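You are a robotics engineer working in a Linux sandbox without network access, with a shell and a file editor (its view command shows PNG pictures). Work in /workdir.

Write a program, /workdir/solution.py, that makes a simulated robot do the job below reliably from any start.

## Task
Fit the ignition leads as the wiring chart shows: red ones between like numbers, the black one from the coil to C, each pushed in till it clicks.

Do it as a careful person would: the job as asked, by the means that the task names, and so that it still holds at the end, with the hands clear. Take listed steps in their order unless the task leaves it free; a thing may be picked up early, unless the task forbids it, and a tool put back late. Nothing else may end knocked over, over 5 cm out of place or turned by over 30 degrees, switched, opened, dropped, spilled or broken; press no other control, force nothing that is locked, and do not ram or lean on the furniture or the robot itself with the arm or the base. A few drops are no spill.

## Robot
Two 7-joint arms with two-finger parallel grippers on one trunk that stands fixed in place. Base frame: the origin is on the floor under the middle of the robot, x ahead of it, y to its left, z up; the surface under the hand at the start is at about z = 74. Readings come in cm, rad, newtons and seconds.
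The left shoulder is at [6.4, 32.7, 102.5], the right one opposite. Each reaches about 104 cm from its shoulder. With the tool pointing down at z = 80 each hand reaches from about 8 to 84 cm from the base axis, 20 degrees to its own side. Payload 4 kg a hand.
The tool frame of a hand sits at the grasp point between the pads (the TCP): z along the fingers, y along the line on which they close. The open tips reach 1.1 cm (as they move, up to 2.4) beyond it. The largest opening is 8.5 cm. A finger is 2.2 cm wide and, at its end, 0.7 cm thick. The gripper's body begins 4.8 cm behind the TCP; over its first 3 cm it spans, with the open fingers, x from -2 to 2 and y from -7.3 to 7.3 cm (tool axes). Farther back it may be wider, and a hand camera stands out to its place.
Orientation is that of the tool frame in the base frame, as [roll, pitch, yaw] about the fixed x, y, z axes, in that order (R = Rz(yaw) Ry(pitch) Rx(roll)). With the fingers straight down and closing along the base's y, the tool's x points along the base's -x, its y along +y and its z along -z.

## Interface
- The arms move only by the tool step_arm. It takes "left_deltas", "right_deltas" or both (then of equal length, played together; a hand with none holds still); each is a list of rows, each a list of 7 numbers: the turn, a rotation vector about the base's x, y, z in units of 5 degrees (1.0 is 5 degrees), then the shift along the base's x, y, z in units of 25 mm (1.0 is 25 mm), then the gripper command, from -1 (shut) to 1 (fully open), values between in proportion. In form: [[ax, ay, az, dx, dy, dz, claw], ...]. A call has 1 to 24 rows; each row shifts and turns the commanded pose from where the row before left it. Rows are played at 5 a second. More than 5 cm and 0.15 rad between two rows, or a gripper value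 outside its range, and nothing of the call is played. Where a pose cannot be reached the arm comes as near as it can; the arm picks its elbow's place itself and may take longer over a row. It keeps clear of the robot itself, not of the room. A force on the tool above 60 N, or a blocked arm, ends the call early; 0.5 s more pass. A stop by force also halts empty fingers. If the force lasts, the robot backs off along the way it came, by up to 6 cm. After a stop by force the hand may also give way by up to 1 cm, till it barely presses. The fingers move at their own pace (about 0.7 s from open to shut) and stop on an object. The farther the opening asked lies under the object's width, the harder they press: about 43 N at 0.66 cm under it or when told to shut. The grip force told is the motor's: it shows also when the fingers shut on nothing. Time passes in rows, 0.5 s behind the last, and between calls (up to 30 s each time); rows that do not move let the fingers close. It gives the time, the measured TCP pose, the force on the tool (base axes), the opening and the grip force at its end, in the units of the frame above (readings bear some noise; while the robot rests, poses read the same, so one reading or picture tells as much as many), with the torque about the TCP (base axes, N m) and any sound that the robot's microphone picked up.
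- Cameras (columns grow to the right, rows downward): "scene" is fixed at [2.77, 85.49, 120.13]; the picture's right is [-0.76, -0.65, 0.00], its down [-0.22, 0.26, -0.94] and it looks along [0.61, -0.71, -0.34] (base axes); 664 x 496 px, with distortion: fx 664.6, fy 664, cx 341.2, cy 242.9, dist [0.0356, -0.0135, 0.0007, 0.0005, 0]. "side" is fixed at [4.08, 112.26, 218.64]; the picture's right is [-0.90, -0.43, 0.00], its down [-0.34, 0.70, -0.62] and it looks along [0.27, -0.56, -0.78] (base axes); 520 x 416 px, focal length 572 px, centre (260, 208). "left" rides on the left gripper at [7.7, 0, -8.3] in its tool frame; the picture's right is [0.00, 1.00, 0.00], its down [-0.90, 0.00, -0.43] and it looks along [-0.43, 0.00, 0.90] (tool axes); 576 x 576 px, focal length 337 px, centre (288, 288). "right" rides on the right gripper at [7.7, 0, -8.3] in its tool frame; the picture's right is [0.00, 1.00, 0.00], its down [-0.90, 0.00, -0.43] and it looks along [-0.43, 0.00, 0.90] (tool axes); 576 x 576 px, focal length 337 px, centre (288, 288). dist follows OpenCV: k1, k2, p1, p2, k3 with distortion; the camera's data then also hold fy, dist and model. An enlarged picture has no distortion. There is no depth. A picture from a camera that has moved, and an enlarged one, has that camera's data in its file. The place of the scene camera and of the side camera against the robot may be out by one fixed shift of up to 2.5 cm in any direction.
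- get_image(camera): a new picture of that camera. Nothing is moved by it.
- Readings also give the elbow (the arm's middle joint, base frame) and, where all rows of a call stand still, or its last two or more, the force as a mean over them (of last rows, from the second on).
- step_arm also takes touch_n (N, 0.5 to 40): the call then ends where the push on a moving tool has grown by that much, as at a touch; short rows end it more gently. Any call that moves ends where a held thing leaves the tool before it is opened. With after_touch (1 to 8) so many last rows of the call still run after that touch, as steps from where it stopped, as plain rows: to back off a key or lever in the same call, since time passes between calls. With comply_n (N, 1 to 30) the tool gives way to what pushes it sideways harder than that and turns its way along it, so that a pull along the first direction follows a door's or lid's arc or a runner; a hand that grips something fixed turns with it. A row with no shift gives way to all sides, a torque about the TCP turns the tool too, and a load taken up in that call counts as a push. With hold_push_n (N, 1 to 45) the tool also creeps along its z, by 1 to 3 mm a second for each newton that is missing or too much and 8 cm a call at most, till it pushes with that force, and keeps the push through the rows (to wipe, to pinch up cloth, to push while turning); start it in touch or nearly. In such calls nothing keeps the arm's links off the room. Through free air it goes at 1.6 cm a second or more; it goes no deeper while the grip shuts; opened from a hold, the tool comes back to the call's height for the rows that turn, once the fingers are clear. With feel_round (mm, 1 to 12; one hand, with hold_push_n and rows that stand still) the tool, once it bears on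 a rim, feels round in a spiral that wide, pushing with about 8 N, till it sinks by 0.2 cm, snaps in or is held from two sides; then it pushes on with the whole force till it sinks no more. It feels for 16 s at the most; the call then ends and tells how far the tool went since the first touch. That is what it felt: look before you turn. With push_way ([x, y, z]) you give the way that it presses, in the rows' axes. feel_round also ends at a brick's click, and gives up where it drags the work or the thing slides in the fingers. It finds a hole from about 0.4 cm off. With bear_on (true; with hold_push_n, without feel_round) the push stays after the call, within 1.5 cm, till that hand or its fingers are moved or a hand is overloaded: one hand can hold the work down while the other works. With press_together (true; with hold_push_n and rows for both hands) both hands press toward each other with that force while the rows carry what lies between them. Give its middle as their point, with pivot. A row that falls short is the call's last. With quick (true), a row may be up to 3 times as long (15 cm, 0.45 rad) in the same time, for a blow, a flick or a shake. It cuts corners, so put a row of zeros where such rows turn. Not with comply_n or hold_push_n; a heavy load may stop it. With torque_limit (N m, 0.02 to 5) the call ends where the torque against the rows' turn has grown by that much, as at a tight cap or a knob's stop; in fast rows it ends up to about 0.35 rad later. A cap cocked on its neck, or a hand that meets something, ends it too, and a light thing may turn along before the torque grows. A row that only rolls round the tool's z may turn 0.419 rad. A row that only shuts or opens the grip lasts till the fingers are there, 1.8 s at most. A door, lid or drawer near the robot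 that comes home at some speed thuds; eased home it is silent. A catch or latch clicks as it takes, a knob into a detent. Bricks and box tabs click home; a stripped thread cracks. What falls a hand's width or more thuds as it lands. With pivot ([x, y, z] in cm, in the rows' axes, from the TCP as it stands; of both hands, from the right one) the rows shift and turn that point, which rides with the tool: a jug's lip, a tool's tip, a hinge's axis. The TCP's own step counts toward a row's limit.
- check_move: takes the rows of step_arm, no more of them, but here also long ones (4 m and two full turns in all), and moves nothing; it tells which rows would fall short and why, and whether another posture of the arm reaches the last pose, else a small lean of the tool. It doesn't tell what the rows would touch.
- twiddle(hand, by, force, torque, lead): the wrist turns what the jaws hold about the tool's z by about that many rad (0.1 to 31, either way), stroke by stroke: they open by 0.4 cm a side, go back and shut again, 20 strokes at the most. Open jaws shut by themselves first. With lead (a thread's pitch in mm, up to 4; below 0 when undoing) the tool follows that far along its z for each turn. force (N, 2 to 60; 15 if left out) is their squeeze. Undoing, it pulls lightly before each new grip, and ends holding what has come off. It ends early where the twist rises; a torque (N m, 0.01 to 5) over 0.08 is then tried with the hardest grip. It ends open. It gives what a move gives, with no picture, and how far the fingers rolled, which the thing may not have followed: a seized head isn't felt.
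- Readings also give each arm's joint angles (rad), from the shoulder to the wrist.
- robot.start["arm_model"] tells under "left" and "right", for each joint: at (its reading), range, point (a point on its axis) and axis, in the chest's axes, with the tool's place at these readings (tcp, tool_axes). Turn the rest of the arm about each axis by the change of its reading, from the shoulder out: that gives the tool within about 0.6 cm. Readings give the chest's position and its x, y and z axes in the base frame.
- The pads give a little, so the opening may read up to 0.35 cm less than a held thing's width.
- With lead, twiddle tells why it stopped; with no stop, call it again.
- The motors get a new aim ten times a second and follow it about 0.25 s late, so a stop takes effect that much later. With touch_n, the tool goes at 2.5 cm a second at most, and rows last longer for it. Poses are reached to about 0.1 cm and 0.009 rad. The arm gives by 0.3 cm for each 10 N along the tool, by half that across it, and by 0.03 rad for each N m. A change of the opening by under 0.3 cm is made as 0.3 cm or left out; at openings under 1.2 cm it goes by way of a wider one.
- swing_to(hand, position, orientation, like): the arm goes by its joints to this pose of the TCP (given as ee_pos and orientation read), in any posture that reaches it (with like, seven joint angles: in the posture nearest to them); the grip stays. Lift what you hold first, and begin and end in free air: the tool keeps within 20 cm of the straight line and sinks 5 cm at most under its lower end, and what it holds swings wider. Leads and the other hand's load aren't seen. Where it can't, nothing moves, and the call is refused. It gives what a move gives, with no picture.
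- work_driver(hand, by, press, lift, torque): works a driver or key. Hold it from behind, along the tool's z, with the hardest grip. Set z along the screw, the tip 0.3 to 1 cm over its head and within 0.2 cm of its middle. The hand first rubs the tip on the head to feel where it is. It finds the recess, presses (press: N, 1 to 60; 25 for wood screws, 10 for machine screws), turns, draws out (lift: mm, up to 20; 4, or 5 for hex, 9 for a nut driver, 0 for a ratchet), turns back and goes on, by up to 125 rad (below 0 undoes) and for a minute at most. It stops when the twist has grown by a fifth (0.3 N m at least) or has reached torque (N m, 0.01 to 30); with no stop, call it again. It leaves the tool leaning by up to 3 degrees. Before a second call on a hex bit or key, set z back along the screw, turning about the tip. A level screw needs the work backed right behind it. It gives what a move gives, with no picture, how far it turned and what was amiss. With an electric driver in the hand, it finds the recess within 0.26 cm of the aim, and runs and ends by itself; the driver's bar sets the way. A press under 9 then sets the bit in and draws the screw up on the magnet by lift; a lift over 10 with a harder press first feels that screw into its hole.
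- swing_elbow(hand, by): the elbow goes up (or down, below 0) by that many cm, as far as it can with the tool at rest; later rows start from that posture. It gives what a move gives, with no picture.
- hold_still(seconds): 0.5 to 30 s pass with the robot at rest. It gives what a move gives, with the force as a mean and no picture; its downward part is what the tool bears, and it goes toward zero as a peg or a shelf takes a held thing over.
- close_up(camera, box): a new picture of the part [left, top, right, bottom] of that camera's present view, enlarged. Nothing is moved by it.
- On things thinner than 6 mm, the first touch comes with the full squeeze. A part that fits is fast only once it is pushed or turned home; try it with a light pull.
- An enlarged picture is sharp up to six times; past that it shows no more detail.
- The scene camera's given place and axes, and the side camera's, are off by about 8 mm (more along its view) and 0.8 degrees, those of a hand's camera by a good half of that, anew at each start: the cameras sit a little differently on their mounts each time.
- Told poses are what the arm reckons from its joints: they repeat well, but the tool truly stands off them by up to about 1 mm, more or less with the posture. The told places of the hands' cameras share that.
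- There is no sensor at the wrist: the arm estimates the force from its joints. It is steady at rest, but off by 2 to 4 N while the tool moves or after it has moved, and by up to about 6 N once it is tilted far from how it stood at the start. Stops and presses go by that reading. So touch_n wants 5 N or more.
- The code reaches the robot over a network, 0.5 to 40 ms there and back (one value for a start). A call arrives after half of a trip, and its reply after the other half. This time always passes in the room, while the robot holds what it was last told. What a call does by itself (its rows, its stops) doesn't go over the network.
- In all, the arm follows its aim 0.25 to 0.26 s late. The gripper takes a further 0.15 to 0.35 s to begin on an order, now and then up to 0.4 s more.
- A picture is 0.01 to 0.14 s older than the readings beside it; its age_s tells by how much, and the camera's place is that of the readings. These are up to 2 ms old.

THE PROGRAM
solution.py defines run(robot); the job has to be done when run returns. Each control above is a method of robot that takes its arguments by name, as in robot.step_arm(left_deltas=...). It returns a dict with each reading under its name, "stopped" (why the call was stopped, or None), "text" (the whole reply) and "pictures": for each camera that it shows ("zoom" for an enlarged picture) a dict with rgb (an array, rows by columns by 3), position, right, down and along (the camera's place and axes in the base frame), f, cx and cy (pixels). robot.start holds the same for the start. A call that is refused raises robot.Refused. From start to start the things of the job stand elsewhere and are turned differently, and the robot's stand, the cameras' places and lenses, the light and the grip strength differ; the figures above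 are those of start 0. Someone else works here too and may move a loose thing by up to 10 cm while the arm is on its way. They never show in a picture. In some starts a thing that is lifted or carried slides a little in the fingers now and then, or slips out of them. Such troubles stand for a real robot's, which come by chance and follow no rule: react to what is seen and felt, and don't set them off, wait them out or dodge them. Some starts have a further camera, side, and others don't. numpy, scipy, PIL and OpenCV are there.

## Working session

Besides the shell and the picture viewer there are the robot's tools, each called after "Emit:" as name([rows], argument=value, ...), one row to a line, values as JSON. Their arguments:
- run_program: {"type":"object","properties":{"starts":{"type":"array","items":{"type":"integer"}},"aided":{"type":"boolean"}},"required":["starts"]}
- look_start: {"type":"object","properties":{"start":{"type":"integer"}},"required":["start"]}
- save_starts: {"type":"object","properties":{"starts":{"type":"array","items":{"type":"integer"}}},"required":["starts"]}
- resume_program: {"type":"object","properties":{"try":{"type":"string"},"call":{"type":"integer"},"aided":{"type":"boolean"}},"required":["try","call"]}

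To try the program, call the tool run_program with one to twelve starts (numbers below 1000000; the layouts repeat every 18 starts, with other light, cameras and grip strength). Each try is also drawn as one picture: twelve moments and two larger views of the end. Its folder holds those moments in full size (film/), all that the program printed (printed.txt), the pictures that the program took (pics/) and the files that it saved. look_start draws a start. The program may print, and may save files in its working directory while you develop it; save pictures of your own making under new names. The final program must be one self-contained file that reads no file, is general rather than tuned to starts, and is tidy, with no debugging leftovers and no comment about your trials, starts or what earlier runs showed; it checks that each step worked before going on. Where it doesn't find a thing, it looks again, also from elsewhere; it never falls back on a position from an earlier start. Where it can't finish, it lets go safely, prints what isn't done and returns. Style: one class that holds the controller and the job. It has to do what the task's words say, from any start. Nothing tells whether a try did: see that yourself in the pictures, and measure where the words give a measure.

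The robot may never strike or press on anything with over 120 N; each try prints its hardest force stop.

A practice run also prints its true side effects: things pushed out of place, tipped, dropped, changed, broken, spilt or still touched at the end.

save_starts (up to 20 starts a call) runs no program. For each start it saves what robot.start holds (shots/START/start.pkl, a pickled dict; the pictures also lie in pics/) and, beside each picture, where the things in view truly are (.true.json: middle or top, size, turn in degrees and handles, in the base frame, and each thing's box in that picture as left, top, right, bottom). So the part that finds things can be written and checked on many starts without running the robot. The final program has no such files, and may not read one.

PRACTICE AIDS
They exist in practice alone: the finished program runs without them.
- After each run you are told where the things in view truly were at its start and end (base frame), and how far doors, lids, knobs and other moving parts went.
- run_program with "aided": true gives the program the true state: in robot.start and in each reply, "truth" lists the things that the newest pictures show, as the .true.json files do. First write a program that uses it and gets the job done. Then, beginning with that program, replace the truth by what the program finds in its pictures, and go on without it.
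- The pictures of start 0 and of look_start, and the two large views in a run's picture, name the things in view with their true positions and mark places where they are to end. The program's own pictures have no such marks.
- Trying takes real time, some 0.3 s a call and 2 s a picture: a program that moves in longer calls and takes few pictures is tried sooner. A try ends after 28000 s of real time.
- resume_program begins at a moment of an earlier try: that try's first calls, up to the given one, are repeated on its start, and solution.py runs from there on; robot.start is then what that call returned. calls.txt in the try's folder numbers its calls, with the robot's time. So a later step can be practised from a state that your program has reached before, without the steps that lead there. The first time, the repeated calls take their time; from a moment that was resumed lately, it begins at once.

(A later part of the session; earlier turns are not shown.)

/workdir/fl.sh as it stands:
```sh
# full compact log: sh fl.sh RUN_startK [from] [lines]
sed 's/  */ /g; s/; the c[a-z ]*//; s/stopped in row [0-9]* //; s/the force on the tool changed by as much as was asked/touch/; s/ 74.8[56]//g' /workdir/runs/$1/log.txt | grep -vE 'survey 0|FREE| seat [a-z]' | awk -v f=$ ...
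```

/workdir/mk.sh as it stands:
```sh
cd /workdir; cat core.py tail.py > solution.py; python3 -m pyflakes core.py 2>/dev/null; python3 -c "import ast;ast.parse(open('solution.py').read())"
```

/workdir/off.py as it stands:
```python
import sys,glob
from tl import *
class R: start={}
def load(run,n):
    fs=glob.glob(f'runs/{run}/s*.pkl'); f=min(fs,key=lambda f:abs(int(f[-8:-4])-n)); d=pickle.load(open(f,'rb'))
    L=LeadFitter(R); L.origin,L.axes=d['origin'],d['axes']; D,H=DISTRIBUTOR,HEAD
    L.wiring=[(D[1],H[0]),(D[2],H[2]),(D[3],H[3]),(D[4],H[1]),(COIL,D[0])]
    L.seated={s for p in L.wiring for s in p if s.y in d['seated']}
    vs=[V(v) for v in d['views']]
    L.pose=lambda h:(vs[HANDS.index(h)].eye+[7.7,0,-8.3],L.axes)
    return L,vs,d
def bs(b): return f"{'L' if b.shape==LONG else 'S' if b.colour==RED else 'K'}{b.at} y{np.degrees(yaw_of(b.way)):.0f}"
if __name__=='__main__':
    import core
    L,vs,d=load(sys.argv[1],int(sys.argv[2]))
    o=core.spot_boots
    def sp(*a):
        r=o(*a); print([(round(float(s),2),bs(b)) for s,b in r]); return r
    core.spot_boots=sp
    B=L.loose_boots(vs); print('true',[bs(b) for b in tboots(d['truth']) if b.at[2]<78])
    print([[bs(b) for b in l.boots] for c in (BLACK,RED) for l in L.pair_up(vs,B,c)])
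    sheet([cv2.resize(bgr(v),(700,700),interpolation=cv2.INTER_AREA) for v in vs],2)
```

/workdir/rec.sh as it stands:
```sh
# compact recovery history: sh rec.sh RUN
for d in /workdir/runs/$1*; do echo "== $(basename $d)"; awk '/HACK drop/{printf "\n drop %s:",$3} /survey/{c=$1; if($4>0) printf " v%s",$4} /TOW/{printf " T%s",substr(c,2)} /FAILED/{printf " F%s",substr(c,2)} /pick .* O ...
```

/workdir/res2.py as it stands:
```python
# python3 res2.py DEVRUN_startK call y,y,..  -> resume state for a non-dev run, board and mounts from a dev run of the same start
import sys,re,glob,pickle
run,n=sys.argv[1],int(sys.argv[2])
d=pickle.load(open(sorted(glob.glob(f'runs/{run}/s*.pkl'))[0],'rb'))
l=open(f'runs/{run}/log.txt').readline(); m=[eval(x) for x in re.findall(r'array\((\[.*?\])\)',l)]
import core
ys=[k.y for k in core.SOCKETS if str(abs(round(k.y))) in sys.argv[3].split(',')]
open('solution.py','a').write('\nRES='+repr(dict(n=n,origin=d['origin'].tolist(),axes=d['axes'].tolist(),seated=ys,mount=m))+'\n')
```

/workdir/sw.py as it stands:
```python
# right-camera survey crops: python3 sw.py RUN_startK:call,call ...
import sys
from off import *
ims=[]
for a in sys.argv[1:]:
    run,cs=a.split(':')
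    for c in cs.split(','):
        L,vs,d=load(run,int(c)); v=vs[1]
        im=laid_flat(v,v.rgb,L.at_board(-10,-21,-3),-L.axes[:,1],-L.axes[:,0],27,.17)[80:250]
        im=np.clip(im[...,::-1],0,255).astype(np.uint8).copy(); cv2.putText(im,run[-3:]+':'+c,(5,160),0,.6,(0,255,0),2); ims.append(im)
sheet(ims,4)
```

```bash
cd /workdir; sh fl.sh 039_start301 100 70 | grep -vE 'grip ok|File|\^|push ok'; sh mk.sh; python3 res2.py 037_start301 1750 11,0,9,38,6,32
```

```text
[331 t376] plan d6 h32 S[46.8 3.6] y0 p0 L[41.52 -2.82] y105 p0 crowd [0. 0.] under 0.0
 [341 t391] pick right OK L[41.38 -2.74] y107 p-0 [0.91, 0.97] w 1.68 36.9 z 76.73 true L[41.69 -5.19 74.88] y-95 p-1
 [341 t391] LAY right [41.97 -4.5 76.73] L[44.51 -3.27] y46 p0
[358 t411] plan d6 h32 S[46.96 3.29] y-15 p0 L[41.16 -1.78] y98 p0 crowd [0. 0.] under 0.0
 [368 t428] pick right OK L[40.88 -1.72 74.81] y97 p2 [0.77, 0.97, 0.96, 0.96, 0.48, 0.99, 0.96, 0.97] w 1.68 36.9 z 76.62 true L[40.95 -4.38 74.88] y
 [368 t428] LAY right [41.27 -3.55 76.62] L[44.51 -3.27] y46 p0
[385 t446] plan d6 h32 S[47.51 3.14] y-22 p0 L[40.8 -0.96] y90 p0 crowd [0. 0.] under 0.0
 [396 t462] pick left OK S[47.49 3.16 74.84] y-20 p-0 [0.93, 0.85] w 1.56 37.5 z 76.69 true S[47.49 3.3 74.8 ] y-21 p0
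 [405 t475] pick right FAILED None [] w 2.69 0.1 z 89.93 true L[40.5 1.78 75.74] y-52 p6
 [405 t475] LAY left [44.31 13.4 83.53] S[44.51 5.73] y46 p0
[425 t503] plan d6 h32 S[44.65 5.65] y45 p0 L[41.7 -2.9] y158 p0 crowd [0. 0.] under 0.0
 [425 t503] TOW L[41.7 -2.9] y158 p0 0
 ! 435 518.7 ['(right hand): touch; the '] [('right', [44.81, -10.71, 78.29], [-1.9, 0.6, 1.6], 2.69)]
[451 t536] plan d6 h32 S[44.45 5.45] y45 p0 L[41.7 -2.9] y158 p0 crowd [0. 0.] under 0.0
 [461 t551] pick right OK L[41.56 -2.74 74.83] y159 p1 [0.92, 0.98] w 1.68 36.8 z 76.59 true L[41.4 -3.19 74.9 ] y-176 p0
 [461 t551] LAY right [43.36 -3.39 76.59] L[44.51 -2.27] y46 p0
[478 t573] plan d6 h32 S[45. 5.] y0 p0 L[40.32 -1.82] y105 p0 crowd [0. 0.17] under 0.0
 [478 t573] TOW L[40.32 -1.82] y105 p0 1
[507 t617] plan d6 h32 S[41.36 1.51] y15 p0 L[35.52 -7.82] y105 p0 crowd [1. 0.1] under 0.0
 [518 t634] pick left OK L[35.46 -7.8] y105 p-0 [0.97, 0.97] w 1.68 36.8 z 76.64 true L[ 34.94 -10.05 74.9 ] y-126 p0
 [518 t634] LAY left [35.89 -9.66 76.64] L[33.5 -9.27] y46 p0
[536 t655] plan d6 h32 S[41.19 0.84] y-8 p0 L[32.7 -8.9] y68 p0 crowd [0.72 0. ] under 0.0
 [536 t655] TOW S[41.19 0.84] y-8 p0 0
[566 t691] plan d6 h32 S[37.2 1.4] y0 p0 L[31.44 -7.78] y82 p0 crowd [0.35 0. ] under 0.0
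 [579 t708] DRAW 1.5 True
 [579 t708] pick left OK S[37. 1.5 74.83] y-3 p-1 [0.96, 0.88] w 1.61 36.4 z 76.9 true S[35.45 1.56 74.99] y-3 p-1
 [588 t718] pick right FAILED None [] w 2.76 0.0 z 90.06 true L[31.54 -4.21 76.13] y-14 p10
 [588 t718] LAY left [33.92 7.64 83.45] S[33.51 1.73] y-0 p0
[607 t742] plan d6 h32 S[33.6 1.8] y0 p0 L[25.68 -1.81] y120 p0 crowd [0. 0.] under 0.0
 [618 t758] pick left OK L[25.64 -1.93 74.87] y120 p-1 [0.84, 0.99] w 1.68 36.7 z 76.71 true L[26.48 -4.19 74.88] y-82 p-1
 [618 t758] LAY left [26.64 -3.52 76.71] L[32.51 -5.27] y46 p0
[635 t772] plan d6 h32 S[33.36 14.71] y15 p0 L[34.46 9.72] y38 p0 crowd [0. 0.] under 0.0
 [645 t785] pick left OK S[33.33 14.85 74.84] y15 p-0 [0.94, 0.91] w 1.56 37.2 z 76.62 true S[33.32 14.82 74.8 ] y15 p0
 [657 t801] pick right OK L[35.44 7.76 74.89] y-12 p-1 [0.75, 0.75, 0.83, 0.78, 0.85, 0.85, 0.83, 0.99] w 1.68 37.0 z 76.7 true L[35.37 7.73 74.9 ] y-
[710 t850] plan d3 h20 S[33.4 1.8] y0 p0 L[28.72 -4.02] y105 p0 crowd [0. 0.] under 0.0
 [721 t866] pick left OK L[28.45 -4.31 74.83] y106 p-0 [0.94, 0.97] w 1.68 36.8 z 76.65 true L[28.84 -6.69 74.88] y-97 p-1
 [721 t866] LAY left [29.12 -6.13 76.65] L[32.51 -5.27] y46 p0
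[738 t879] plan d3 h20 S[33.59 1.84] y-8 p0 L[28.32 -3.82] y105 p0 crowd [0.06 0. ] under 0.0
 [749 t896] pick left OK L[28.15 -3.88 74.83] y103 p-0 [0.92, 0.98] w 1.68 36.8 z 76.64 true L[28.19 -6.26 74.88] y-104 p-1
 [749 t896] LAY left [28.67 -5.7 76.64] L[33.5 -9.27] y-0 p0
[766 t910] plan d3 h20 S[33.6 1.8] y0 p0 L[28.96 -5.98] y98 p0 crowd [0. 0.] under 0.0
 [777 t926] pick left OK L[28.76 -6.03 74.83] y99 p-0 [0.97, 0.99] w 1.68 36.8 z 76.52 true L[28.77 -8.68 74.88] y-100 p-1
 [777 t926] LAY left [29.03 -7.9 76.52] L[33.5 -8.27] y46 p0
[794 t940] plan d3 h20 S[34.6 2.2] y0 p0 L[29.16 -5.98] y98 p0 crowd [0. 0.] under 0.0
 [794 t940] TOW L[29.16 -5.98] y98 p0 0
[821 t974] plan d3 h20 S[ 40.76 -21.91] y-15 p0 L[ 36.1 -32.1] y-22 p0 crowd [0. 0.] under 0.5
 [831 t988] pick right OK L[ 35.98 -32.11 74.82] y-20 p1 [0.96, 0.99] w 1.61 37.1 z 76.62 true L[ 35.82 -32.04 74.8 ] y-20 p0
 [843 t1004] pick left OK S[ 40.68 -21.58 74.84] y3 p-0 [0.91, 0.86] w 1.68 36.8 z 76.62 true S[ 40.65 -21.46 74.8 ] y3 p0
[899 t1053] plan d12 h26 S[33.11 0.46] y23 p0 L[ 33.3 -10.5] y68 p0 crowd [0.34 0. ] under 0.0
 [912 t1072] SLIDE 4 True crowd 0.4
 [916 t1075] DRAW 1.8 True
 [916 t1075] pick left OK S[33.23 0.59 74.84] y20 p-1 [0.94, 0.9] w 1.56 36.7 z 76.89 true S[31.5 -0.01 74.99] y20 p-1
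 [928 t1090] pick right OK L[ 35.56 -11.45 74.88] y44 p1 [0.79, 0.86, 0.86, 0.86, 0.46, 0.77, 0.87, 0.83] w 1.56 36.9 z 76.65 true L[ 35.52 -11.6 74.9
[1014 t1180] END seated 10 proven 10
```

Emit:
resume_program(try="036_start301", call=1750, aided=true)

```text
start 301: the program ran to its end; ended at 4284 s after 1795 calls; force stops 0; side effects: none; picture: runs/040_start301/film.png
truly, at the start (base frame, cm): coil lead middle [26.8, 43.5, 74.4]; short black lead boot middle [37.6, 44.8, 74.8], turned -114.0 degrees; short black lead boot middle [33.0, 34.6, 74.8], turned -114.0 degrees; plug lead middle [27.6, 17.4, 74.4]; short red lead boot middle [40.5, 17.1, 74.8], turned -116.0 degrees; long red lead boot middle [35.2, 7.2, 74.8], turned -116.0 degrees; plug lead middle [33.0, -5.4, 74.4]; short red lead boot middle [45.1, -1.6, 74.8], turned -98.0 degrees; long red lead boot middle [43.5, -12.7, 74.8], turned -97.0 degrees; plug lead middle [26.2, -5.8, 74.6]; short red lead boot middle [38.9, -6.3, 74.8], turned -117.0 degrees; long red lead boot middle [33.7, -16.2, 74.8], turned -117.0 degrees; plug lead middle [26.6, -21.7, 74.4]; short red lead boot middle [39.5, -21.5, 74.8], turned -113.0 degrees; long red lead boot middle [34.6, -31.6, 74.8], turned -113.0 degrees; wiring chart middle [80.4, 4.3, 87.3], turned -90.0 degrees
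truly, at the end (base frame, cm): coil lead middle [39.4, 27.1, 78.1]; short black lead boot middle [48.6, 32.5, 79.0], turned -91.0 degrees; short black lead boot middle [48.6, 21.8, 79.0], turned -90.0 degrees; plug lead middle [39.0, 2.5, 77.7]; short red lead boot middle [48.6, 15.7, 79.0], turned -88.0 degrees; long red lead boot middle [48.2, -10.5, 79.0], turned -91.0 degrees; plug lead middle [39.2, 5.4, 77.1]; short red lead boot middle [32.2, 2.5, 75.1], turned 158.0 degrees; long red lead boot middle [48.0, -4.5, 79.0], turned -97.0 degrees; plug lead middle [39.8, -1.3, 78.4]; short red lead boot middle [48.4, 12.7, 79.0], turned -88.0 degrees; long red lead boot middle [48.1, -16.5, 79.0], turned -90.0 degrees; plug lead middle [26.6, -21.7, 74.4]; short red lead boot middle [39.5, -21.5, 74.8], turned -113.0 degrees; long red lead boot middle [34.6, -31.6, 74.8], turned -113.0 degrees
Not done: no boot is home in the distributor socket at y = -3 cm on the board.
Not done: no boot is home in the distributor socket at y = -12 cm on the board.
Not done: no boot is home in the head socket at y = -20 cm on the board.
```

```bash
cd /workdir && sh rec.sh 040; sh fl.sh 040_start301 100 50 | grep -vE 'grip ok|File|\^|push ok|TOW'
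```

```text
== 040_start301
 T1761 F1790 T1807 F1836 T1853 p + T1932 F1963 T1981 T2012 v1 F2052 v1 T2079 v1 F2115 v1 T2142 F2171 T2189 F2220 T2242 F2273 F2303 T2333 T2364 T2395 F2426 T2444 F2475 T2492 F2523 T2541 F2572 T2590 F2621 T2645 v1 v2 F2693 F2723 T2755 F2783 T2806 F2836 T2862 F2892 T2914 T2944 F2974 T3004 slip F3033 T3063 v1 F3102 p LAY p LAY p LAY p LAY T3250 v1 v2 T3298 v1 v2 F3345 v1 v2 T3379 v1 v2 F3426 v1 v2 T3460 v1 v2 T3507 v1
 [3545 t4283] END seated 7 proven 0
[1761 t2161] plan d12 h26 S[49.36 -1.39] y-83 p0 L[44.86 2.92] y38 p0 crowd [2. 0.] under 0.0
 ! 1772 2180.6 ['(left hand): touch'] [('left', [42.55, 10.87, 78.38], [1.3, -5.3, 0.2], 2.69)]
 ! 1775 2184.6 ['(left hand): touch'] [('left', [42.54, 11.41, 81.4], [0.3, -8.7, 0.3], 2.59)]
 ! 1776 2186.3 ['(left hand): touch'] [('left', [42.73, 11.02, 82.63], [0.5, -5.7, -4.2], 2.64)]
 ! 1778 2190.2 ['(left hand): touch'] [('left', [42.97, 10.1, 82.64], [2.6, -6.6, -7.4], 8.47)]
 ! 1779 2191.6 ['(left hand): touch'] [('left', [42.93, 9.99, 82.92], [3.3, -6.9, -8.6], 8.45)]
[1790 t2202] plan d12 h26 S[49.36 -1.39] y-83 p0 L[44.86 3.12] y38 p0 crowd [2. 0.] under 0.0
 [1797 t2214] pick left FAILED S[48.99 -1.6] y-83 p-0 [0.69] w 2.69 0.0 z 90.99 true S[49. -1.44 74.8 ] y-83 p0
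[1807 t2218] plan d12 h26 S[49.36 -1.39] y-83 p0 L[44.86 3.12] y38 p0 crowd [2. 0.] under 0.0
 ! 1818 2233.9 ['(left hand): touch'] [('left', [37.98, 13.03, 77.1], [1.0, 2.1, 3.9], 2.69)]
 ! 1821 2237.8 ['(left hand): touch'] [('left', [37.45, 13.8, 77.18], [3.2, 0.1, 3.2], 0.41)]
[1836 t2252] plan d12 h26 S[49.11 0.04] y-75 p0 L[43.66 5.72] y38 p0 crowd [2. 0.55] under 0.0
 [1843 t2265] pick left FAILED S[48.96 -0.15 74.84] y-74 p-1 [0.85] w 2.71 0.0 z 90.84 true S[48.93 -0.02 74.8 ] y-74 p0
[1853 t2268] plan d12 h26 S[49.11 -0.36] y-75 p0 L[43.66 5.72] y38 p0 crowd [2. 0.55] under 0.0
[1882 t2310] plan d12 h26 S[43.71 7.64] y-75 p0 L[36.59 11.52] y30 p0 crowd [0.8 1. ] under 0.0
 [1895 t2330] SLIDE 4 True crowd 1.0
 [1899 t2334] DRAW 2.6 True
 [1899 t2334] pick right OK L[36.45 11.52] y30 p-1 [0.81, 0.96] w 1.68 36.7 z 76.88 true L[34.27 10.07 75.1 ] y26 p0
[1932 t2365] plan d12 h26 S[48.75 7.47] y-38 p0 L[49.51 -4.48 79. ] y-0 p0 crowd [2. 2.] under 0.0
 ! 1948 2387.0 ['(right hand): touch; the '] [('right', [38.21, 12.12, 77.19], [2.3, 2.9, 1.3], 0.53)]
[1963 t2404] plan d12 h26 S[48.84 9.4] y-30 p0 L[49.51 -4.48 79. ] y-0 p0 crowd [2. 2.] under 0.0
 [1971 t2419] pick left FAILED S[48.63 9.44 74.84] y-32 p1 [0.84] w 2.71 0.0 z 89.99 true S[48.51 9.54 74.93] y-33 p2
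[1981 t2421] plan d12 h26 S[48.84 9.4] y-30 p0 L[49.51 -4.48 79. ] y-0 p0 crowd [2. 2.] under 0.0
 ! 1994 2440.2 ['(right hand): touch; the '] [('right', [38.61, 12.93, 77.08], [-0.9, 0.7, 1.1], 2.71)]
 ! 1997 2444.0 ['(right hand): touch; the '] [('right', [37.98, 13.01, 77.15], [1.7, 1.3, 2.1], 0.6)]
[2012 t2461] plan d12 h26 S[48.76 12.89] y-15 p0 L[49.51 -4.48 79. ] y-0 p0 crowd [3. 2.] under 0.0
[2052 t2510] survey 1 boots 3 leads 2 seated 7 J [-1.3 0.6 -1.9 1.5 -2.6 -1.7 -0.5] [ 0. 0.5 -1.2 1.2 -2.7 -1.7 -1.2]
[2052 t2510] plan d12 h26 S[48.8 15.] y0 p0 L[49.51 -4.48 79. ] y-0 p0 crowd [3. 2.] under 0.0
 [2060 t2522] pick left FAILED None [] w 2.71 0.0 z 89.98 true S[48.45 15.3 74.91] y0 p1
[2079 t2529] survey 1 boots 3 leads 2 seated 7 J [-1.2 0.7 -2. 1.6 -2.5 -1.8 -0.6] [ 0. 0.5 -1.2 1.2 -2.7 -1.7 -1.2]
[2079 t2529] plan d12 h26 S[48.4 15.2] y0 p0 L[49.51 -4.48 79. ] y-0 p0 crowd [3. 2.] under 0.0
 ! 2090 2546.2 ['(right hand): touch; the '] [('right', [38.47, 14.16, 77.32], [-2.1, -0.2, 2.8], 2.76)]
[2115 t2568] survey 1 boots 3 leads 2 seated 7 J [-1.3 0.6 -1.9 1.5 -2.5 -1.8 -0.6] [ 0. 0.5 -1.2 1.2 -2.7 -1.7 -1.2]
[2115 t2568] plan d12 h26 S[48.8 15.] y0 p0 L[49.51 -4.48 79. ] y-0 p0 crowd [3. 2.] under 0.0
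 [2123 t2580] pick left FAILED None [] w 2.71 0.1 z 89.95 true S[48.45 15.24 74.91] y-4 p1
[2142 t2588] survey 1 boots 3 leads 2 seated 7 J [-1.2 0.7 -2. 1.5 -2.5 -1.9 -0.7] [ 0. 0.5 -1.2 1.2 -2.7 -1.7 -1.2]
[2142 t2588] plan d12 h26 S[48.4 15.2] y0 p0 L[49.51 -4.48 79. ] y-0 p0 crowd [3. 2.] under 0.0
[2171 t2627] plan d12 h26 S[48.84 7.2] y-30 p0 L[49.51 -4.48 79. ] y-0 p0 crowd [1.76 2. ] under 0.0
 [2179 t2640] pick left FAILED S[48.6 6.96] y-32 p-0 [0.88] w 2.71 0.1 z 89.91 true S[48.51 7.04 74.91] y-33 p1
[2189 t2644] plan d12 h26 S[48.84 7.2] y-30 p0 L[49.51 -4.48 79. ] y-0 p0 crowd [1.76 2. ] under 0.0
```

```bash
cd /workdir
python3 sw.py 040_start301:1882,1932,2171,2444,2723,2944,3102,3250,3345,3507; sh fl.sh 040_start301 3100 60 | grep -vE 'grip ok|File|\^|push ok|TOW|survey' | cut -c1-130 | head -24; python3 - <<'E'
import numpy as np
J=np.loadtxt('/workdir/runs/039_start301/joints.txt')
for o,h in((2,'left'),(15,'right')):
    yaw=np.degrees((J[:,o+5])%(2*np.pi)-np.pi)
    for i in (np.argmin(yaw),np.argmax(yaw)): print(h,round(yaw[i]),J[i,o:o+3],J[i,o+6:o+13])
E
```

```text
[3102 t3804] plan d12 h26 S[36.67 -1.75] y-128 p0 L[49.51 -4.48 79. ] y-0 p0 crowd [1. 2.] under 0.0
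 [3120 t3838] pick right FAILED S[36.82 -1.74] y-119 p1 [0.49, 0.31] w 8.52 0.1 z 96.02 true S[33.4 -5.55 74.87] y-118 p-2
[3129 t3842] plan d12 h26 S[33.55 -3.25] y-135 p0 L[49.51 -4.48 79. ] y-0 p0 crowd [1. 2.] under 0.0
 [3141 t3860] SLIDE 4 True crowd 1.0
 [3145 t3864] DRAW 4.3 True
 [3145 t3864] pick right OK S[33.53 -2.86] y-135 p-1 [0.82, 0.9] w 1.56 37.1 z 76.79 true S[36.51 0.09 74.87] y-134 p-2
 [3145 t3864] LAY right [37.62 1.14 76.79] S[31.51 2.73] y-46 p0
[3163 t3890] plan d12 h26 S[31.54 -1.51] y-112 p0 L[49.51 -4.48 79. ] y-0 p0 crowd [0.22 2. ] under 0.0
 [3174 t3905] pick right OK S[31.37 -1.43 74.95] y-115 p-12 [0.67, 0.92, 0.9, 0.69, 0.51, 0.62, 0.66, 0.9] w 1.61 36.9 z 77.1 true
 [3174 t3905] LAY right [31.99 -0.28 77.1 ] S[31.51 2.73] y-46 p0
[3192 t3927] plan d12 h26 S[31. -1.04] y-120 p0 L[49.51 -4.48 79. ] y-0 p0 crowd [0. 2.] under 0.0
 [3203 t3942] pick right OK S[31.08 -0.89] y-114 p-1 [0.74, 0.95, 0.95, 0.96, 0.94, 0.72, 0.96, 0.86] w 1.61 36.6 z 76.68 true S[3
 [3203 t3942] LAY right [31.81 0.53 76.68] S[31.51 2.73] y-46 p0
[3221 t3963] plan d12 h26 S[30.6 -0.44] y-120 p0 L[49.51 -4.48 79. ] y-0 p0 crowd [0. 2.] under 0.0
 [3232 t3978] pick right OK S[30.45 -0.53 74.87] y-120 p-12 [0.73, 0.85, 0.85, 0.84, 0.84, 0.84, 0.83, 0.96] w 1.61 37.1 z 76.96 t
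 [3232 t3978] LAY right [31.14 0.51 76.96] S[31.51 2.73] y-46 p0
 ! 3240 3991.2 ['heard: thud'] [('right', [30.49, 3.84, 84.48], [-0.2, 1.6, -2.2], 8.52)]
[3250 t4000] plan d12 h26 S[31. -0.84] y-120 p0 L[49.51 -4.48 79. ] y-0 p0 crowd [0. 2.] under 0.0
[3298 t4051] plan d12 h26 S[54.37 20.6] y-3 p0 L[49.51 -4.48 79. ] y-0 p0 crowd [2. 2.] under 0.0
 ! 3312 4072.7 ['(left hand): touch'] [('left', [41.63, 12.91, 80.18], [3.1, 3.1, 1.2], 0.55)]
[3345 t4096] plan d12 h26 S[54.52 20.72] y4 p0 L[49.51 -4.48 79. ] y-0 p0 crowd [2. 2.] under 0.0
 [3351 t4107] pick left FAILED None [] w 2.71 0.0 z 90.78 true K[49.45 21.8 79. ] y0 p0
[3379 t4120] plan d12 h26 S[54.52 20.59] y-0 p0 L[49.51 -4.48 79. ] y-0 p0 crowd [2. 2.] under 0.0
 ! 3393 4144.3 ['(left hand): touch'] [('left', [41.51, 12.42, 80.05], [2.6, 4.7, 1.5], 0.53)]
left -115 [31.19 -6.67 91.93] [ 0.323  0.913 -1.335  1.595 -2.238 -1.37   0.236]
left 99 [28.99 -8.   83.92] [ 0.855  0.648 -0.311  1.714 -2.887 -0.82  -3.016]
right -115 [43.24 -3.69 79.06] [ 0.459  0.745 -0.323  1.733 -2.808 -0.721 -2.958]
right 97 [46.48 -4.   89.61] [ 0.063  0.829 -1.025  1.529 -2.407 -1.208  0.487]
```

View /workdir/my/v.png

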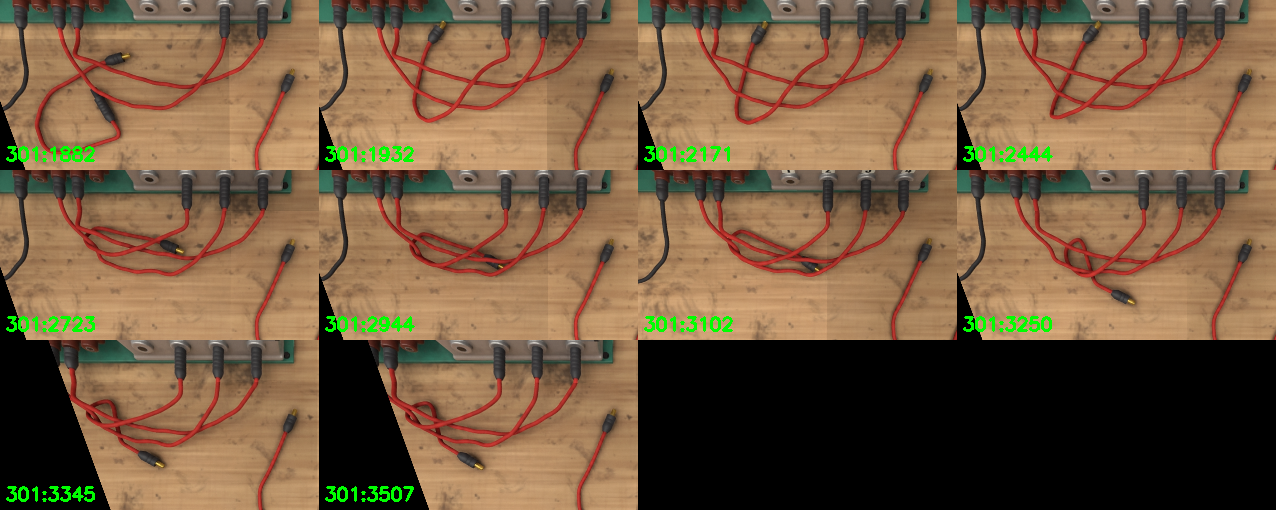

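```bash
cd /workdir && wc -l core.py && sed -n 1,420p core.py
```

```text
1577 core.py
"""Fits five ignition leads to an engine board, with two arms and their hand cameras.

Lengths are in cm, in the base frame. A hand's frame has x the way a held boot points and z up
along the fingers. The board's frame has its origin in the mouth of the distributor's leftmost
socket, x into the sockets and z up.
"""
from collections import namedtuple
from contextlib import suppress
from itertools import accumulate, permutations

import cv2
import numpy as np
from scipy.ndimage import gaussian_filter1d
from scipy.optimize import least_squares, linear_sum_assignment
from scipy.spatial.distance import cdist
from scipy.spatial.transform import Rotation

View = namedtuple("View", "rgb eye axes f centre")
Shape = namedtuple("Shape", "body nose nose_radius hole_radius")
Boot = namedtuple("Boot", "shape colour at way")  # at: where the nose leaves the body
Cable = namedtuple("Cable", "cost path view")
Lead = namedtuple("Lead", "boots sockets path view glow")  # sockets: known once one end is in
Socket = namedtuple("Socket", "part shape y")

HANDS = ("left", "right")
OTHER = {"left": "right", "right": "left"}
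OUTWARD = {"left": 1, "right": -1}
SHOULDER = {"left": np.array([6.4, 32.7]), "right": np.array([6.4, -32.7])}
TOOL_TO_HAND = np.diag([-1.0, 1.0, -1.0])
WORK_POSTURE = [-0.5, 0.7, -1.1, 1.6, -2.54, -1.4, -0.84]
UP = np.array([0.0, 0.0, 1.0])

SHORT = Shape(3.0, 1.3, 0.4, 0.42)
LONG = Shape(4.6, 2.0, 0.6, 0.64)
BOOT_RADIUS = 0.85
CABLE_RADIUS = 0.33
BLACK, BRASS, RED, WOOD = range(4)
CABLE_LENGTH = {BLACK: 31.7, RED: 38.3}
WOOD_RGB = np.array([170, 130, 92], np.float32)

BENCH = 74.0
SOCKET_HEIGHT = 5.0
ENGINE_TOP = 6.5  # over the sockets
BOARD_RIGHT, BOARD_LEFT, BOARD_DEPTH = -43.6, 15.0, 13.0
COIL = Socket("coil", SHORT, 10.7)
DISTRIBUTOR = [Socket("distributor", SHORT, -3.0 * i) for i in range(5)]
HEAD = [Socket("head", LONG, -20.2 - 6.0 * i) for i in range(4)]
SOCKETS = [COIL] + DISTRIBUTOR + HEAD
LABELS = {"distributor": (1.6, 2.13, 1.86), "head": (0.7, 2.5, 1.94)}  # behind, above, size

GRIP_BEHIND = {SHORT: 1.5, LONG: 1.9}  # the grasp point, from the boot's front shoulder
GRIP_ABOVE = 1.8  # and from its axis
HOVER = 1.8  # this far over a grasp, the fingers pass over a lying boot
HAND_SECTIONS = (1.2, 2.4, -2.4), (1.2, 3.8, 2.0), (2.0, 6.5, 4.8)  # half sizes, at heights
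FULL_OPENING = 8.5
PICK_OPENING = 2.7
LAY_OPENING = 4.2
RELEASE_OPENING = 2.05
HANDS_APART = 17.5
CARRY_HEIGHT = 7.0  # of the grasp point over the sockets
HARDEST_PUSH = 52.0


# ---------------------------------------------------------------- geometry

def norm(v):
    return np.linalg.norm(v, axis=-1)


def unit(v):
    return v / np.maximum(norm(v), 1e-9)[..., None]


def ramp(x, zero, one):
    return np.clip((x - zero) / (one - zero), 0, 1)


def soften(residual):
    """Residuals whose squares grow only slowly for outliers."""
    return np.sign(residual) * np.sqrt(np.log1p(residual ** 2))


def heading(yaw, pitch=0.0):
    yaw, pitch = np.broadcast_arrays(yaw, pitch)
    return np.stack([np.cos(yaw) * np.cos(pitch), np.sin(yaw) * np.cos(pitch), np.sin(pitch)], -1)


def yaw_of(way):
    return np.arctan2(way[1], way[0])


def frame_along(way):
    side = unit(np.cross(UP, way))
    return np.stack([way, side, np.cross(way, side)], -1)


def circle(count):
    return heading(np.arange(count) * 2 * np.pi / count)


def grid(*axes):
    return np.stack(np.meshgrid(*axes, indexing="ij"), -1).reshape(-1, len(axes)).astype(float)


def tail_of(boot):
    return boot.at - boot.shape.body * boot.way


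def tip_of(boot):
    return boot.at + boot.shape.nose * boot.way


def waist_of(boot):
    """Where the boot is held."""
    return boot.at - GRIP_BEHIND[boot.shape] * boot.way


def spine_of(boot):
    return np.linspace(tail_of(boot), tip_of(boot), 9)


def well_held(boot):
    """Whether a boot that sits like this in the hand's frame bears the hardest push."""
    return -0.4 < boot.way[2] < 0.17 and boot.at[0] < boot.shape.body - 0.6 \
        and boot.at[2] - boot.at[0] * boot.way[2] > -2.25


def placed(boot, points):
    return boot.at + points @ frame_along(boot.way).T


# ---------------------------------------------------------------- pictures

def project(view, points):
    local = (points - view.eye) @ view.axes
    return local[..., :2] / np.maximum(local[..., 2:], 1e-3) * view.f + view.centre


def on_level(view, pixels, z):
    """Where the rays through these pixels meet the level plane at height z."""
    rays = np.c_[(pixels - view.centre) / view.f, np.ones(len(pixels))] @ view.axes.T
    return view.eye + rays * (z - view.eye[2]) / np.minimum(rays[:, 2:], -1e-3)


def sample(image, pixels, outside=0.0):
    """The image's values at an array of pixel positions."""
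    flat = np.clip(pixels, -9, 9999).reshape(-1, 2).astype(np.float32)
    sheet = np.resize(flat, (len(flat) // 1024 + 1, 1024, 2))
    values = cv2.remap(image, sheet, None, cv2.INTER_LINEAR, borderValue=(outside,) * 4)
    channels = image.shape[2:]
    return values.reshape((-1,) + channels)[:len(flat)].reshape(pixels.shape[:-1] + channels)


def laid_flat(view, image, centre, across, down, half_size, step):
    """The image resampled on a square of the plane through centre."""
    ticks = np.arange(-round(half_size / step), round(half_size / step) + 1) * step
    points = centre + ticks[:, None, None] * down + ticks[None, :, None] * across
    return sample(image, project(view, points))


def remounted(view, error):
    """The view with its camera shifted and turned in its own axes."""
    return view._replace(eye=view.eye + view.axes @ error[:3],
                         axes=view.axes @ Rotation.from_rotvec(error[3:]).as_matrix())


def seen_from(view, origin, frame):
    return view._replace(eye=(view.eye - origin) @ frame, axes=frame.T @ view.axes)


def edge_offsets(image, pixels, normals, reach):
    """The distance along each normal to the strongest step in colour, and that step's size."""
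    ticks = np.arange(-reach - 3, reach + 3.01, 0.5)
    profiles = sample(image, pixels[:, None] + ticks[:, None] * normals[:, None], np.nan)
    slope = gaussian_filter1d(np.atleast_3d(profiles), 2, axis=1, order=1, mode="nearest")
    slope = np.nan_to_num(norm(slope))
    peak = np.argmax(slope[:, 6:-6] * (1 - 0.3 * (ticks[6:-6] / reach) ** 2), 1) + 6
    before, top, after = (slope[np.arange(len(peak)), peak + i] for i in (-1, 0, 1))
    fine = (before - after) / np.minimum(before - 2 * top + after, -1e-9)
    return ticks[peak] + 0.25 * np.clip(fine, -1, 1), top


def materials(view):
    """For black rubber, brass, red cable and wood, a map of how much each pixel looks like it."""
    r, g, b = cv2.split(cv2.GaussianBlur(view.rgb, (0, 0), 0.8) + 1)
    warmth = ramp((r - b) / (r + b), 0.09, 0.2)
    light = np.median(np.append(r[warmth == 1][::50], WOOD_RGB[0]))
    return ((1 - warmth) * ramp(r / light, 0.85, 0.65) * ramp(g / r, 1.3, 1.1),
            ramp((g - b) / (g + b), 0.22, 0.32),
            ramp((r - g) / (r + g), 0.22, 0.46),
            warmth)


def mount_error(view):
    """A hand camera's error on its mount, from a view of the open pads in the tool's frame."""
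    points, tangents = [], []
    for side in (-1, 1):
        for start, end, count in (([-1.1, 0, -2.35], [-1.1, 0, 0.5], 16), ([-0.6, 0, 1.1], [0.6, 0, 1.1], 10)):
            edge = (np.linspace(start, end, count) + [0, 4.265, 0]) * [1, side, 1]
            points.append(edge)
            tangents.append(np.gradient(project(view, edge), axis=0))
    points = np.concatenate(points)
    normals = unit(np.concatenate(tangents))[:, ::-1] * [1, -1]

    across = np.arange(-1.3, 1.31, 0.06)
    shifts = grid(across, across, np.arange(-1.8, 1.81, 0.15))
    pixels = project(view, points - (shifts @ view.axes.T)[:, None])
    shade = cv2.GaussianBlur(np.log(view.rgb[..., 0] + 40), (0, 0), 0.75)
    contrast = abs(sample(shade, pixels + 1.5 * normals) - sample(shade, pixels - 1.5 * normals))
    error = np.r_[shifts[np.argmax(np.minimum(contrast, 0.3).mean(1))], 0, 0, 0]

    for reach in (4, 2, 2):
        pixels = project(remounted(view, error), points)
        offsets, strength = edge_offsets(view.rgb, pixels, normals, reach)

        def residuals(guess):
            moved = np.sum((project(remounted(view, guess), points) - pixels) * normals, 1)
            return np.r_[soften((moved - offsets) * ramp(strength, 0, 4) / 0.4), guess[3:] / 0.004]

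        error = least_squares(residuals, error, x_scale=[1, 1, 1, 0.02, 0.02, 0.02]).x
    return error


# ---------------------------------------------------------------- the board

def green_points(view):
    """The points of the green board that this view shows."""
    r, g, b = cv2.split(cv2.GaussianBlur(view.rgb, (0, 0), 1))
    green = ((g > 1.3 * r + 5) & (g > 0.95 * b)).astype(np.uint8)
    rows, columns = np.nonzero(cv2.morphologyEx(green, cv2.MORPH_OPEN, np.ones((3, 3))))
    return on_level(view, np.c_[columns, rows], BENCH + 0.8)


def find_hole(view, near, side, radius, reach):
    """The middle of a dark round mouth within reach (across, up) of near, and how clear it is."""
    step = 0.025
    shade = np.log(view.rgb[..., 1:].mean(2) + 15)
    flat = cv2.GaussianBlur(laid_flat(view, shade, near, side, UP, max(reach) + radius + 0.3, step), (0, 0), 1)
    middle = len(flat) // 2
    ring = circle(24)[:, :2]
    centres = middle + grid(*(np.arange(-limit, limit, 0.04) for limit in reach))[:, None] / step
    rise = (sample(flat, centres + ring * (radius + 0.06) / step)
            - sample(flat, centres + ring * (radius - 0.1) / step))
    scores = np.clip(rise, -0.5, 0.3).mean(1) / 0.3
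    centre = centres[np.argmax(scores), 0]
    offsets, _ = edge_offsets(flat, centre + ring * radius / step, ring, 4)
    fine = least_squares(lambda x: ring @ x[:2] + x[2] - offsets, np.zeros(3), loss="soft_l1").x
    across, up = (centre + fine[:2] - middle) * step
    return near + across * side + up * UP, scores.max()


def label_of(view, hole, axes, part):
    """The label above a socket, upright, with a margin round it."""
    behind, above, size = LABELS[part]
    return laid_flat(view, view.rgb[..., 1], hole + axes @ [behind, 0, above], -axes[:, 1], -UP, 0.65 * size, size / 40)


def label_match(one, other):
    return cv2.matchTemplate(one, other[9:-9, 12:-12], cv2.TM_CCOEFF_NORMED).max()


# ---------------------------------------------------------------- boots

def likeness(view, maps, shape, at, way):
    """How well boots at these places match the picture (up to 1), and their cables' colours."""
    side = unit(np.cross(way, view.eye - at))

    def share(material, along, across):
        t, s = grid(along, across).T[..., None]
        return sample(maps[material], project(view, at[:, None] + t * way[:, None] + s * side[:, None])).mean(1)

    barrel = np.linspace(0.6 - shape.body, -0.2, 5)
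    behind = -shape.body - np.array([0.6, 1.0, 1.5])
    width = [-0.55, 0, 0.55]
    body = share(BLACK, barrel, width) + np.minimum(0.35, 0.8 * share(RED, barrel, width))
    spill = (share(BLACK, barrel, [-1.2, 1.2]) + share(BLACK, behind + 0.3, [-0.85, 0.85])
             + share(BLACK, [shape.nose - 0.5, shape.nose], [-0.9, 0.9])
             + share(BLACK, [shape.nose + 0.8], [-0.3, 0.3])) / 4
    red = share(RED, behind, [0])
    if shape == SHORT:
        nose, black = share(BRASS, [0.8, 1.1], [-0.15, 0.15]), share(BLACK, behind, [0])
    else:
        nose, black = share(BLACK, [0.7, 1.2, 1.7], [-0.3, 0.3]), 0
    score = (body * (1 - spill)) ** 2 * (0.25 + 0.75 * nose) * (0.15 + 0.85 * np.maximum(red, black))
    return score, np.where(red >= black, RED, BLACK)


def distinct(found):
    """Of scored boots that overlap, only the best; best first."""
    found = sorted(found, key=lambda item: -item[0])
    middles = np.array([(tail_of(boot) + tip_of(boot)) / 2 for _, boot in found])
    free = np.ones(len(found), bool)
    kept = []
    for i, (score, boot) in enumerate(found):
        if free[i]:
            kept.append((score, boot))
            free &= cdist(middles, spine_of(boot)[1:-1]).min(1) > 1.4
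    return kept


def spot_boots(view, level, allowed):
    """Scored boots that the view shows at about this height, at places that allowed accepts."""
    maps = materials(view)
    dark = (maps[BLACK] > 0.5).astype(np.uint8)
    rows, columns = np.nonzero(dark)
    points = on_level(view, np.c_[columns, rows], level)
    scale = (points - view.eye) @ view.axes[:, 2] / view.f
    solid = (maps[BLACK] + maps[RED] > 0.3).astype(np.uint8)
    thickness = cv2.distanceTransform(cv2.morphologyEx(solid, cv2.MORPH_CLOSE, np.ones((3, 3))), cv2.DIST_L2, 3)
    points = points[(thickness[rows, columns] * scale > 0.55) & allowed(points)]
    points = np.unique(np.round(points / 0.2), axis=0) * 0.2
    points[:, 2] = level
    points = points[sample(maps[WOOD], project(view, points[:, None] + 2.5 * circle(12))).mean(1) > 0.5]

    ways = np.tile(circle(48), (len(points), 1))
    points = np.repeat(points, 48, 0)
    found = []
    for shape in (SHORT, LONG):
        at = points + 0.4 * shape.body * ways
        scores, colours = likeness(view, maps, shape, at, ways)
        found += [(scores[i], Boot(shape, colours[i], at[i], ways[i])) for i in np.nonzero(scores > 0.15)[0]]
    return distinct(found)


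def outline(view, boot):
    """Points of the boot's outline in its own frame, and the outline's normals in the picture."""
    body, nose, nose_radius, _ = boot.shape
    ring = circle(48)[:, :2]
    spacing = 0.1 * view.f / norm(boot.at - view.eye)
    parts = []
    for sections in ([(-body, 0.5), (0.8 - body, BOOT_RADIUS), (0, BOOT_RADIUS)],
                     [(0, nose_radius), (nose - 0.12, nose_radius), (nose, nose_radius - 0.1)],
                     [(-body - 2, CABLE_RADIUS), (-body, CABLE_RADIUS)]):
        solid = np.concatenate([np.c_[np.full(len(ring), t), radius * ring] for t, radius in sections])
        pixels = project(view, placed(boot, solid)).astype(np.float32)
        hull = cv2.convexHull(pixels, returnPoints=False)[:, 0]
        hull = np.r_[hull, hull[0]]
        sides = np.diff(pixels[hull], axis=0)
        run_up = np.r_[0, np.cumsum(norm(sides))]
        ticks = np.arange(0, run_up[-1] - 0.1, spacing)
        points = np.stack([np.interp(ticks, run_up, values) for values in solid[hull].T], 1)
        normals = unit(sides[np.searchsorted(run_up, ticks, "right") - 1])[:, ::-1] * [1, -1]
        parts.append((pixels[hull], points, normals))

    shown = []
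    for own, points, _ in parts[:2]:
        shown += [all(cv2.pointPolygonTest(hull, tuple(pixel), True) < -1 for hull, _, _ in parts if hull is not own)
                  for pixel in project(view, placed(boot, points))]
    from_behind = (view.eye - tail_of(boot)) @ boot.way < 0
    shown += list((parts[2][1][:, 0] > -body - 0.3) & from_behind & (boot.colour == RED))
    return tuple(np.concatenate([part[i] for part in parts])[shown] for i in (1, 2))


def fit_boot(views, boot, slack, visible=None):
    """The boot moved till its outline lies on the views' edges, and the share of it that does.

    slack is how far its x, y, z, yaw and pitch are likely to be out.
    """
    first = np.r_[boot.at, yaw_of(boot.way), np.arcsin(boot.way[2])]
    shades = [np.log(view.rgb + 30) for view in views]

    def posed(pose):
        return boot._replace(at=pose[:3], way=heading(pose[3], pose[4]))

    def misses(pose):
        return np.concatenate([np.sum((project(view, placed(posed(pose), points)) - targets) * normals, 1) / scale
                               for view, points, normals, targets, scale in edges])

    pose = first
    for reach in (0.3, 0.15, 0.07):
        edges, weights = [], []
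        for view, shade in zip(views, shades):
            points, normals = outline(view, posed(pose))
            if visible:
                keep = visible(placed(posed(pose), points))
                points, normals = points[keep], normals[keep]
            scale = view.f / norm(boot.at - view.eye)
            pixels = project(view, placed(posed(pose), points))
            offsets, strength = edge_offsets(shade, pixels, normals, int(np.clip(reach * scale, 2, 10)))
            edges.append((view, points, normals, pixels + offsets[:, None] * normals, np.sqrt(scale / 60)))
            weights.append(ramp(strength, 0, 0.04))
        weights = np.concatenate(weights)
        pose = least_squares(lambda x: np.r_[soften(misses(x)) * weights / 2, (x - first) / slack], pose).x
    return posed(pose), np.mean(weights * (abs(misses(pose)) < 2))


# ---------------------------------------------------------------- cables

def cable_map(view, colour):
    """A map that is about 1 along the middle of cables of this colour."""
    material = materials(view)[colour]
    scale = view.f / (view.eye[2] - BENCH)
    if colour == BLACK:
        ridge = cv2.GaussianBlur(material, (0, 0), 0.12 * scale)
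        return ridge * ramp(cv2.blur(material, (int(4 * scale),) * 2), 1.6, 0.5)
    glow = cv2.GaussianBlur(material * (view.rgb[..., 0] - view.rgb[..., 1]), (0, 0), 0.06 * scale)
    return glow / np.maximum(cv2.dilate(glow, np.ones((int(2 * scale),) * 2)), 70)


def trace(view, boot, ends, slack):
    """The likeliest cables from boot to each of ends and, last, to a boot that is none of these.

    slack is how far a cable's length may seem to be out.
    """
    beam, turns = 900, np.radians(np.arange(-33, 34, 3.0))
    support, rubber, length = cable_map(view, boot.colour), materials(view)[BLACK], CABLE_LENGTH[boot.colour]
    tails = on_level(view, project(view, np.array([tail_of(each) for each in [boot] + ends])), BENCH + CABLE_RADIUS)
    paths = tails[0] + np.linspace(-0.4, 0.4, 5)[:, None, None] * frame_along(boot.way)[:, 1]
    yaw, bend, cost = np.full(5, yaw_of(-boot.way)), np.zeros(5), np.zeros(5)
    best = [Cable(99.0, None, view)] * len(tails)
    for step in range(1, int(length) + 8):
        yaw = yaw[:, None] + turns
        ahead = paths[:, -1, None] + heading(yaw)
        seen = sum(sample(support, project(view, ahead - back * heading(yaw)), 0.6) for back in (0, 0.5)) / 2
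        cost = (cost[:, None] + 3 * (1 - seen) ** 2 + 1.5 * turns ** 2 + 3 * (turns - bend[:, None]) ** 2).ravel()
        yaw, ahead = yaw.ravel(), ahead.reshape(-1, 3)
        order = np.argsort(cost)[:4 * beam]
        cells = np.round(np.c_[ahead[order, :2] / 0.2, yaw[order] / 0.09]) @ [1e6, 1e3, 1]
        keep = order[np.sort(np.unique(cells, return_index=True)[1])[:beam]]
        paths = np.concatenate([paths[keep // len(turns)], ahead[keep, None]], 1)
```

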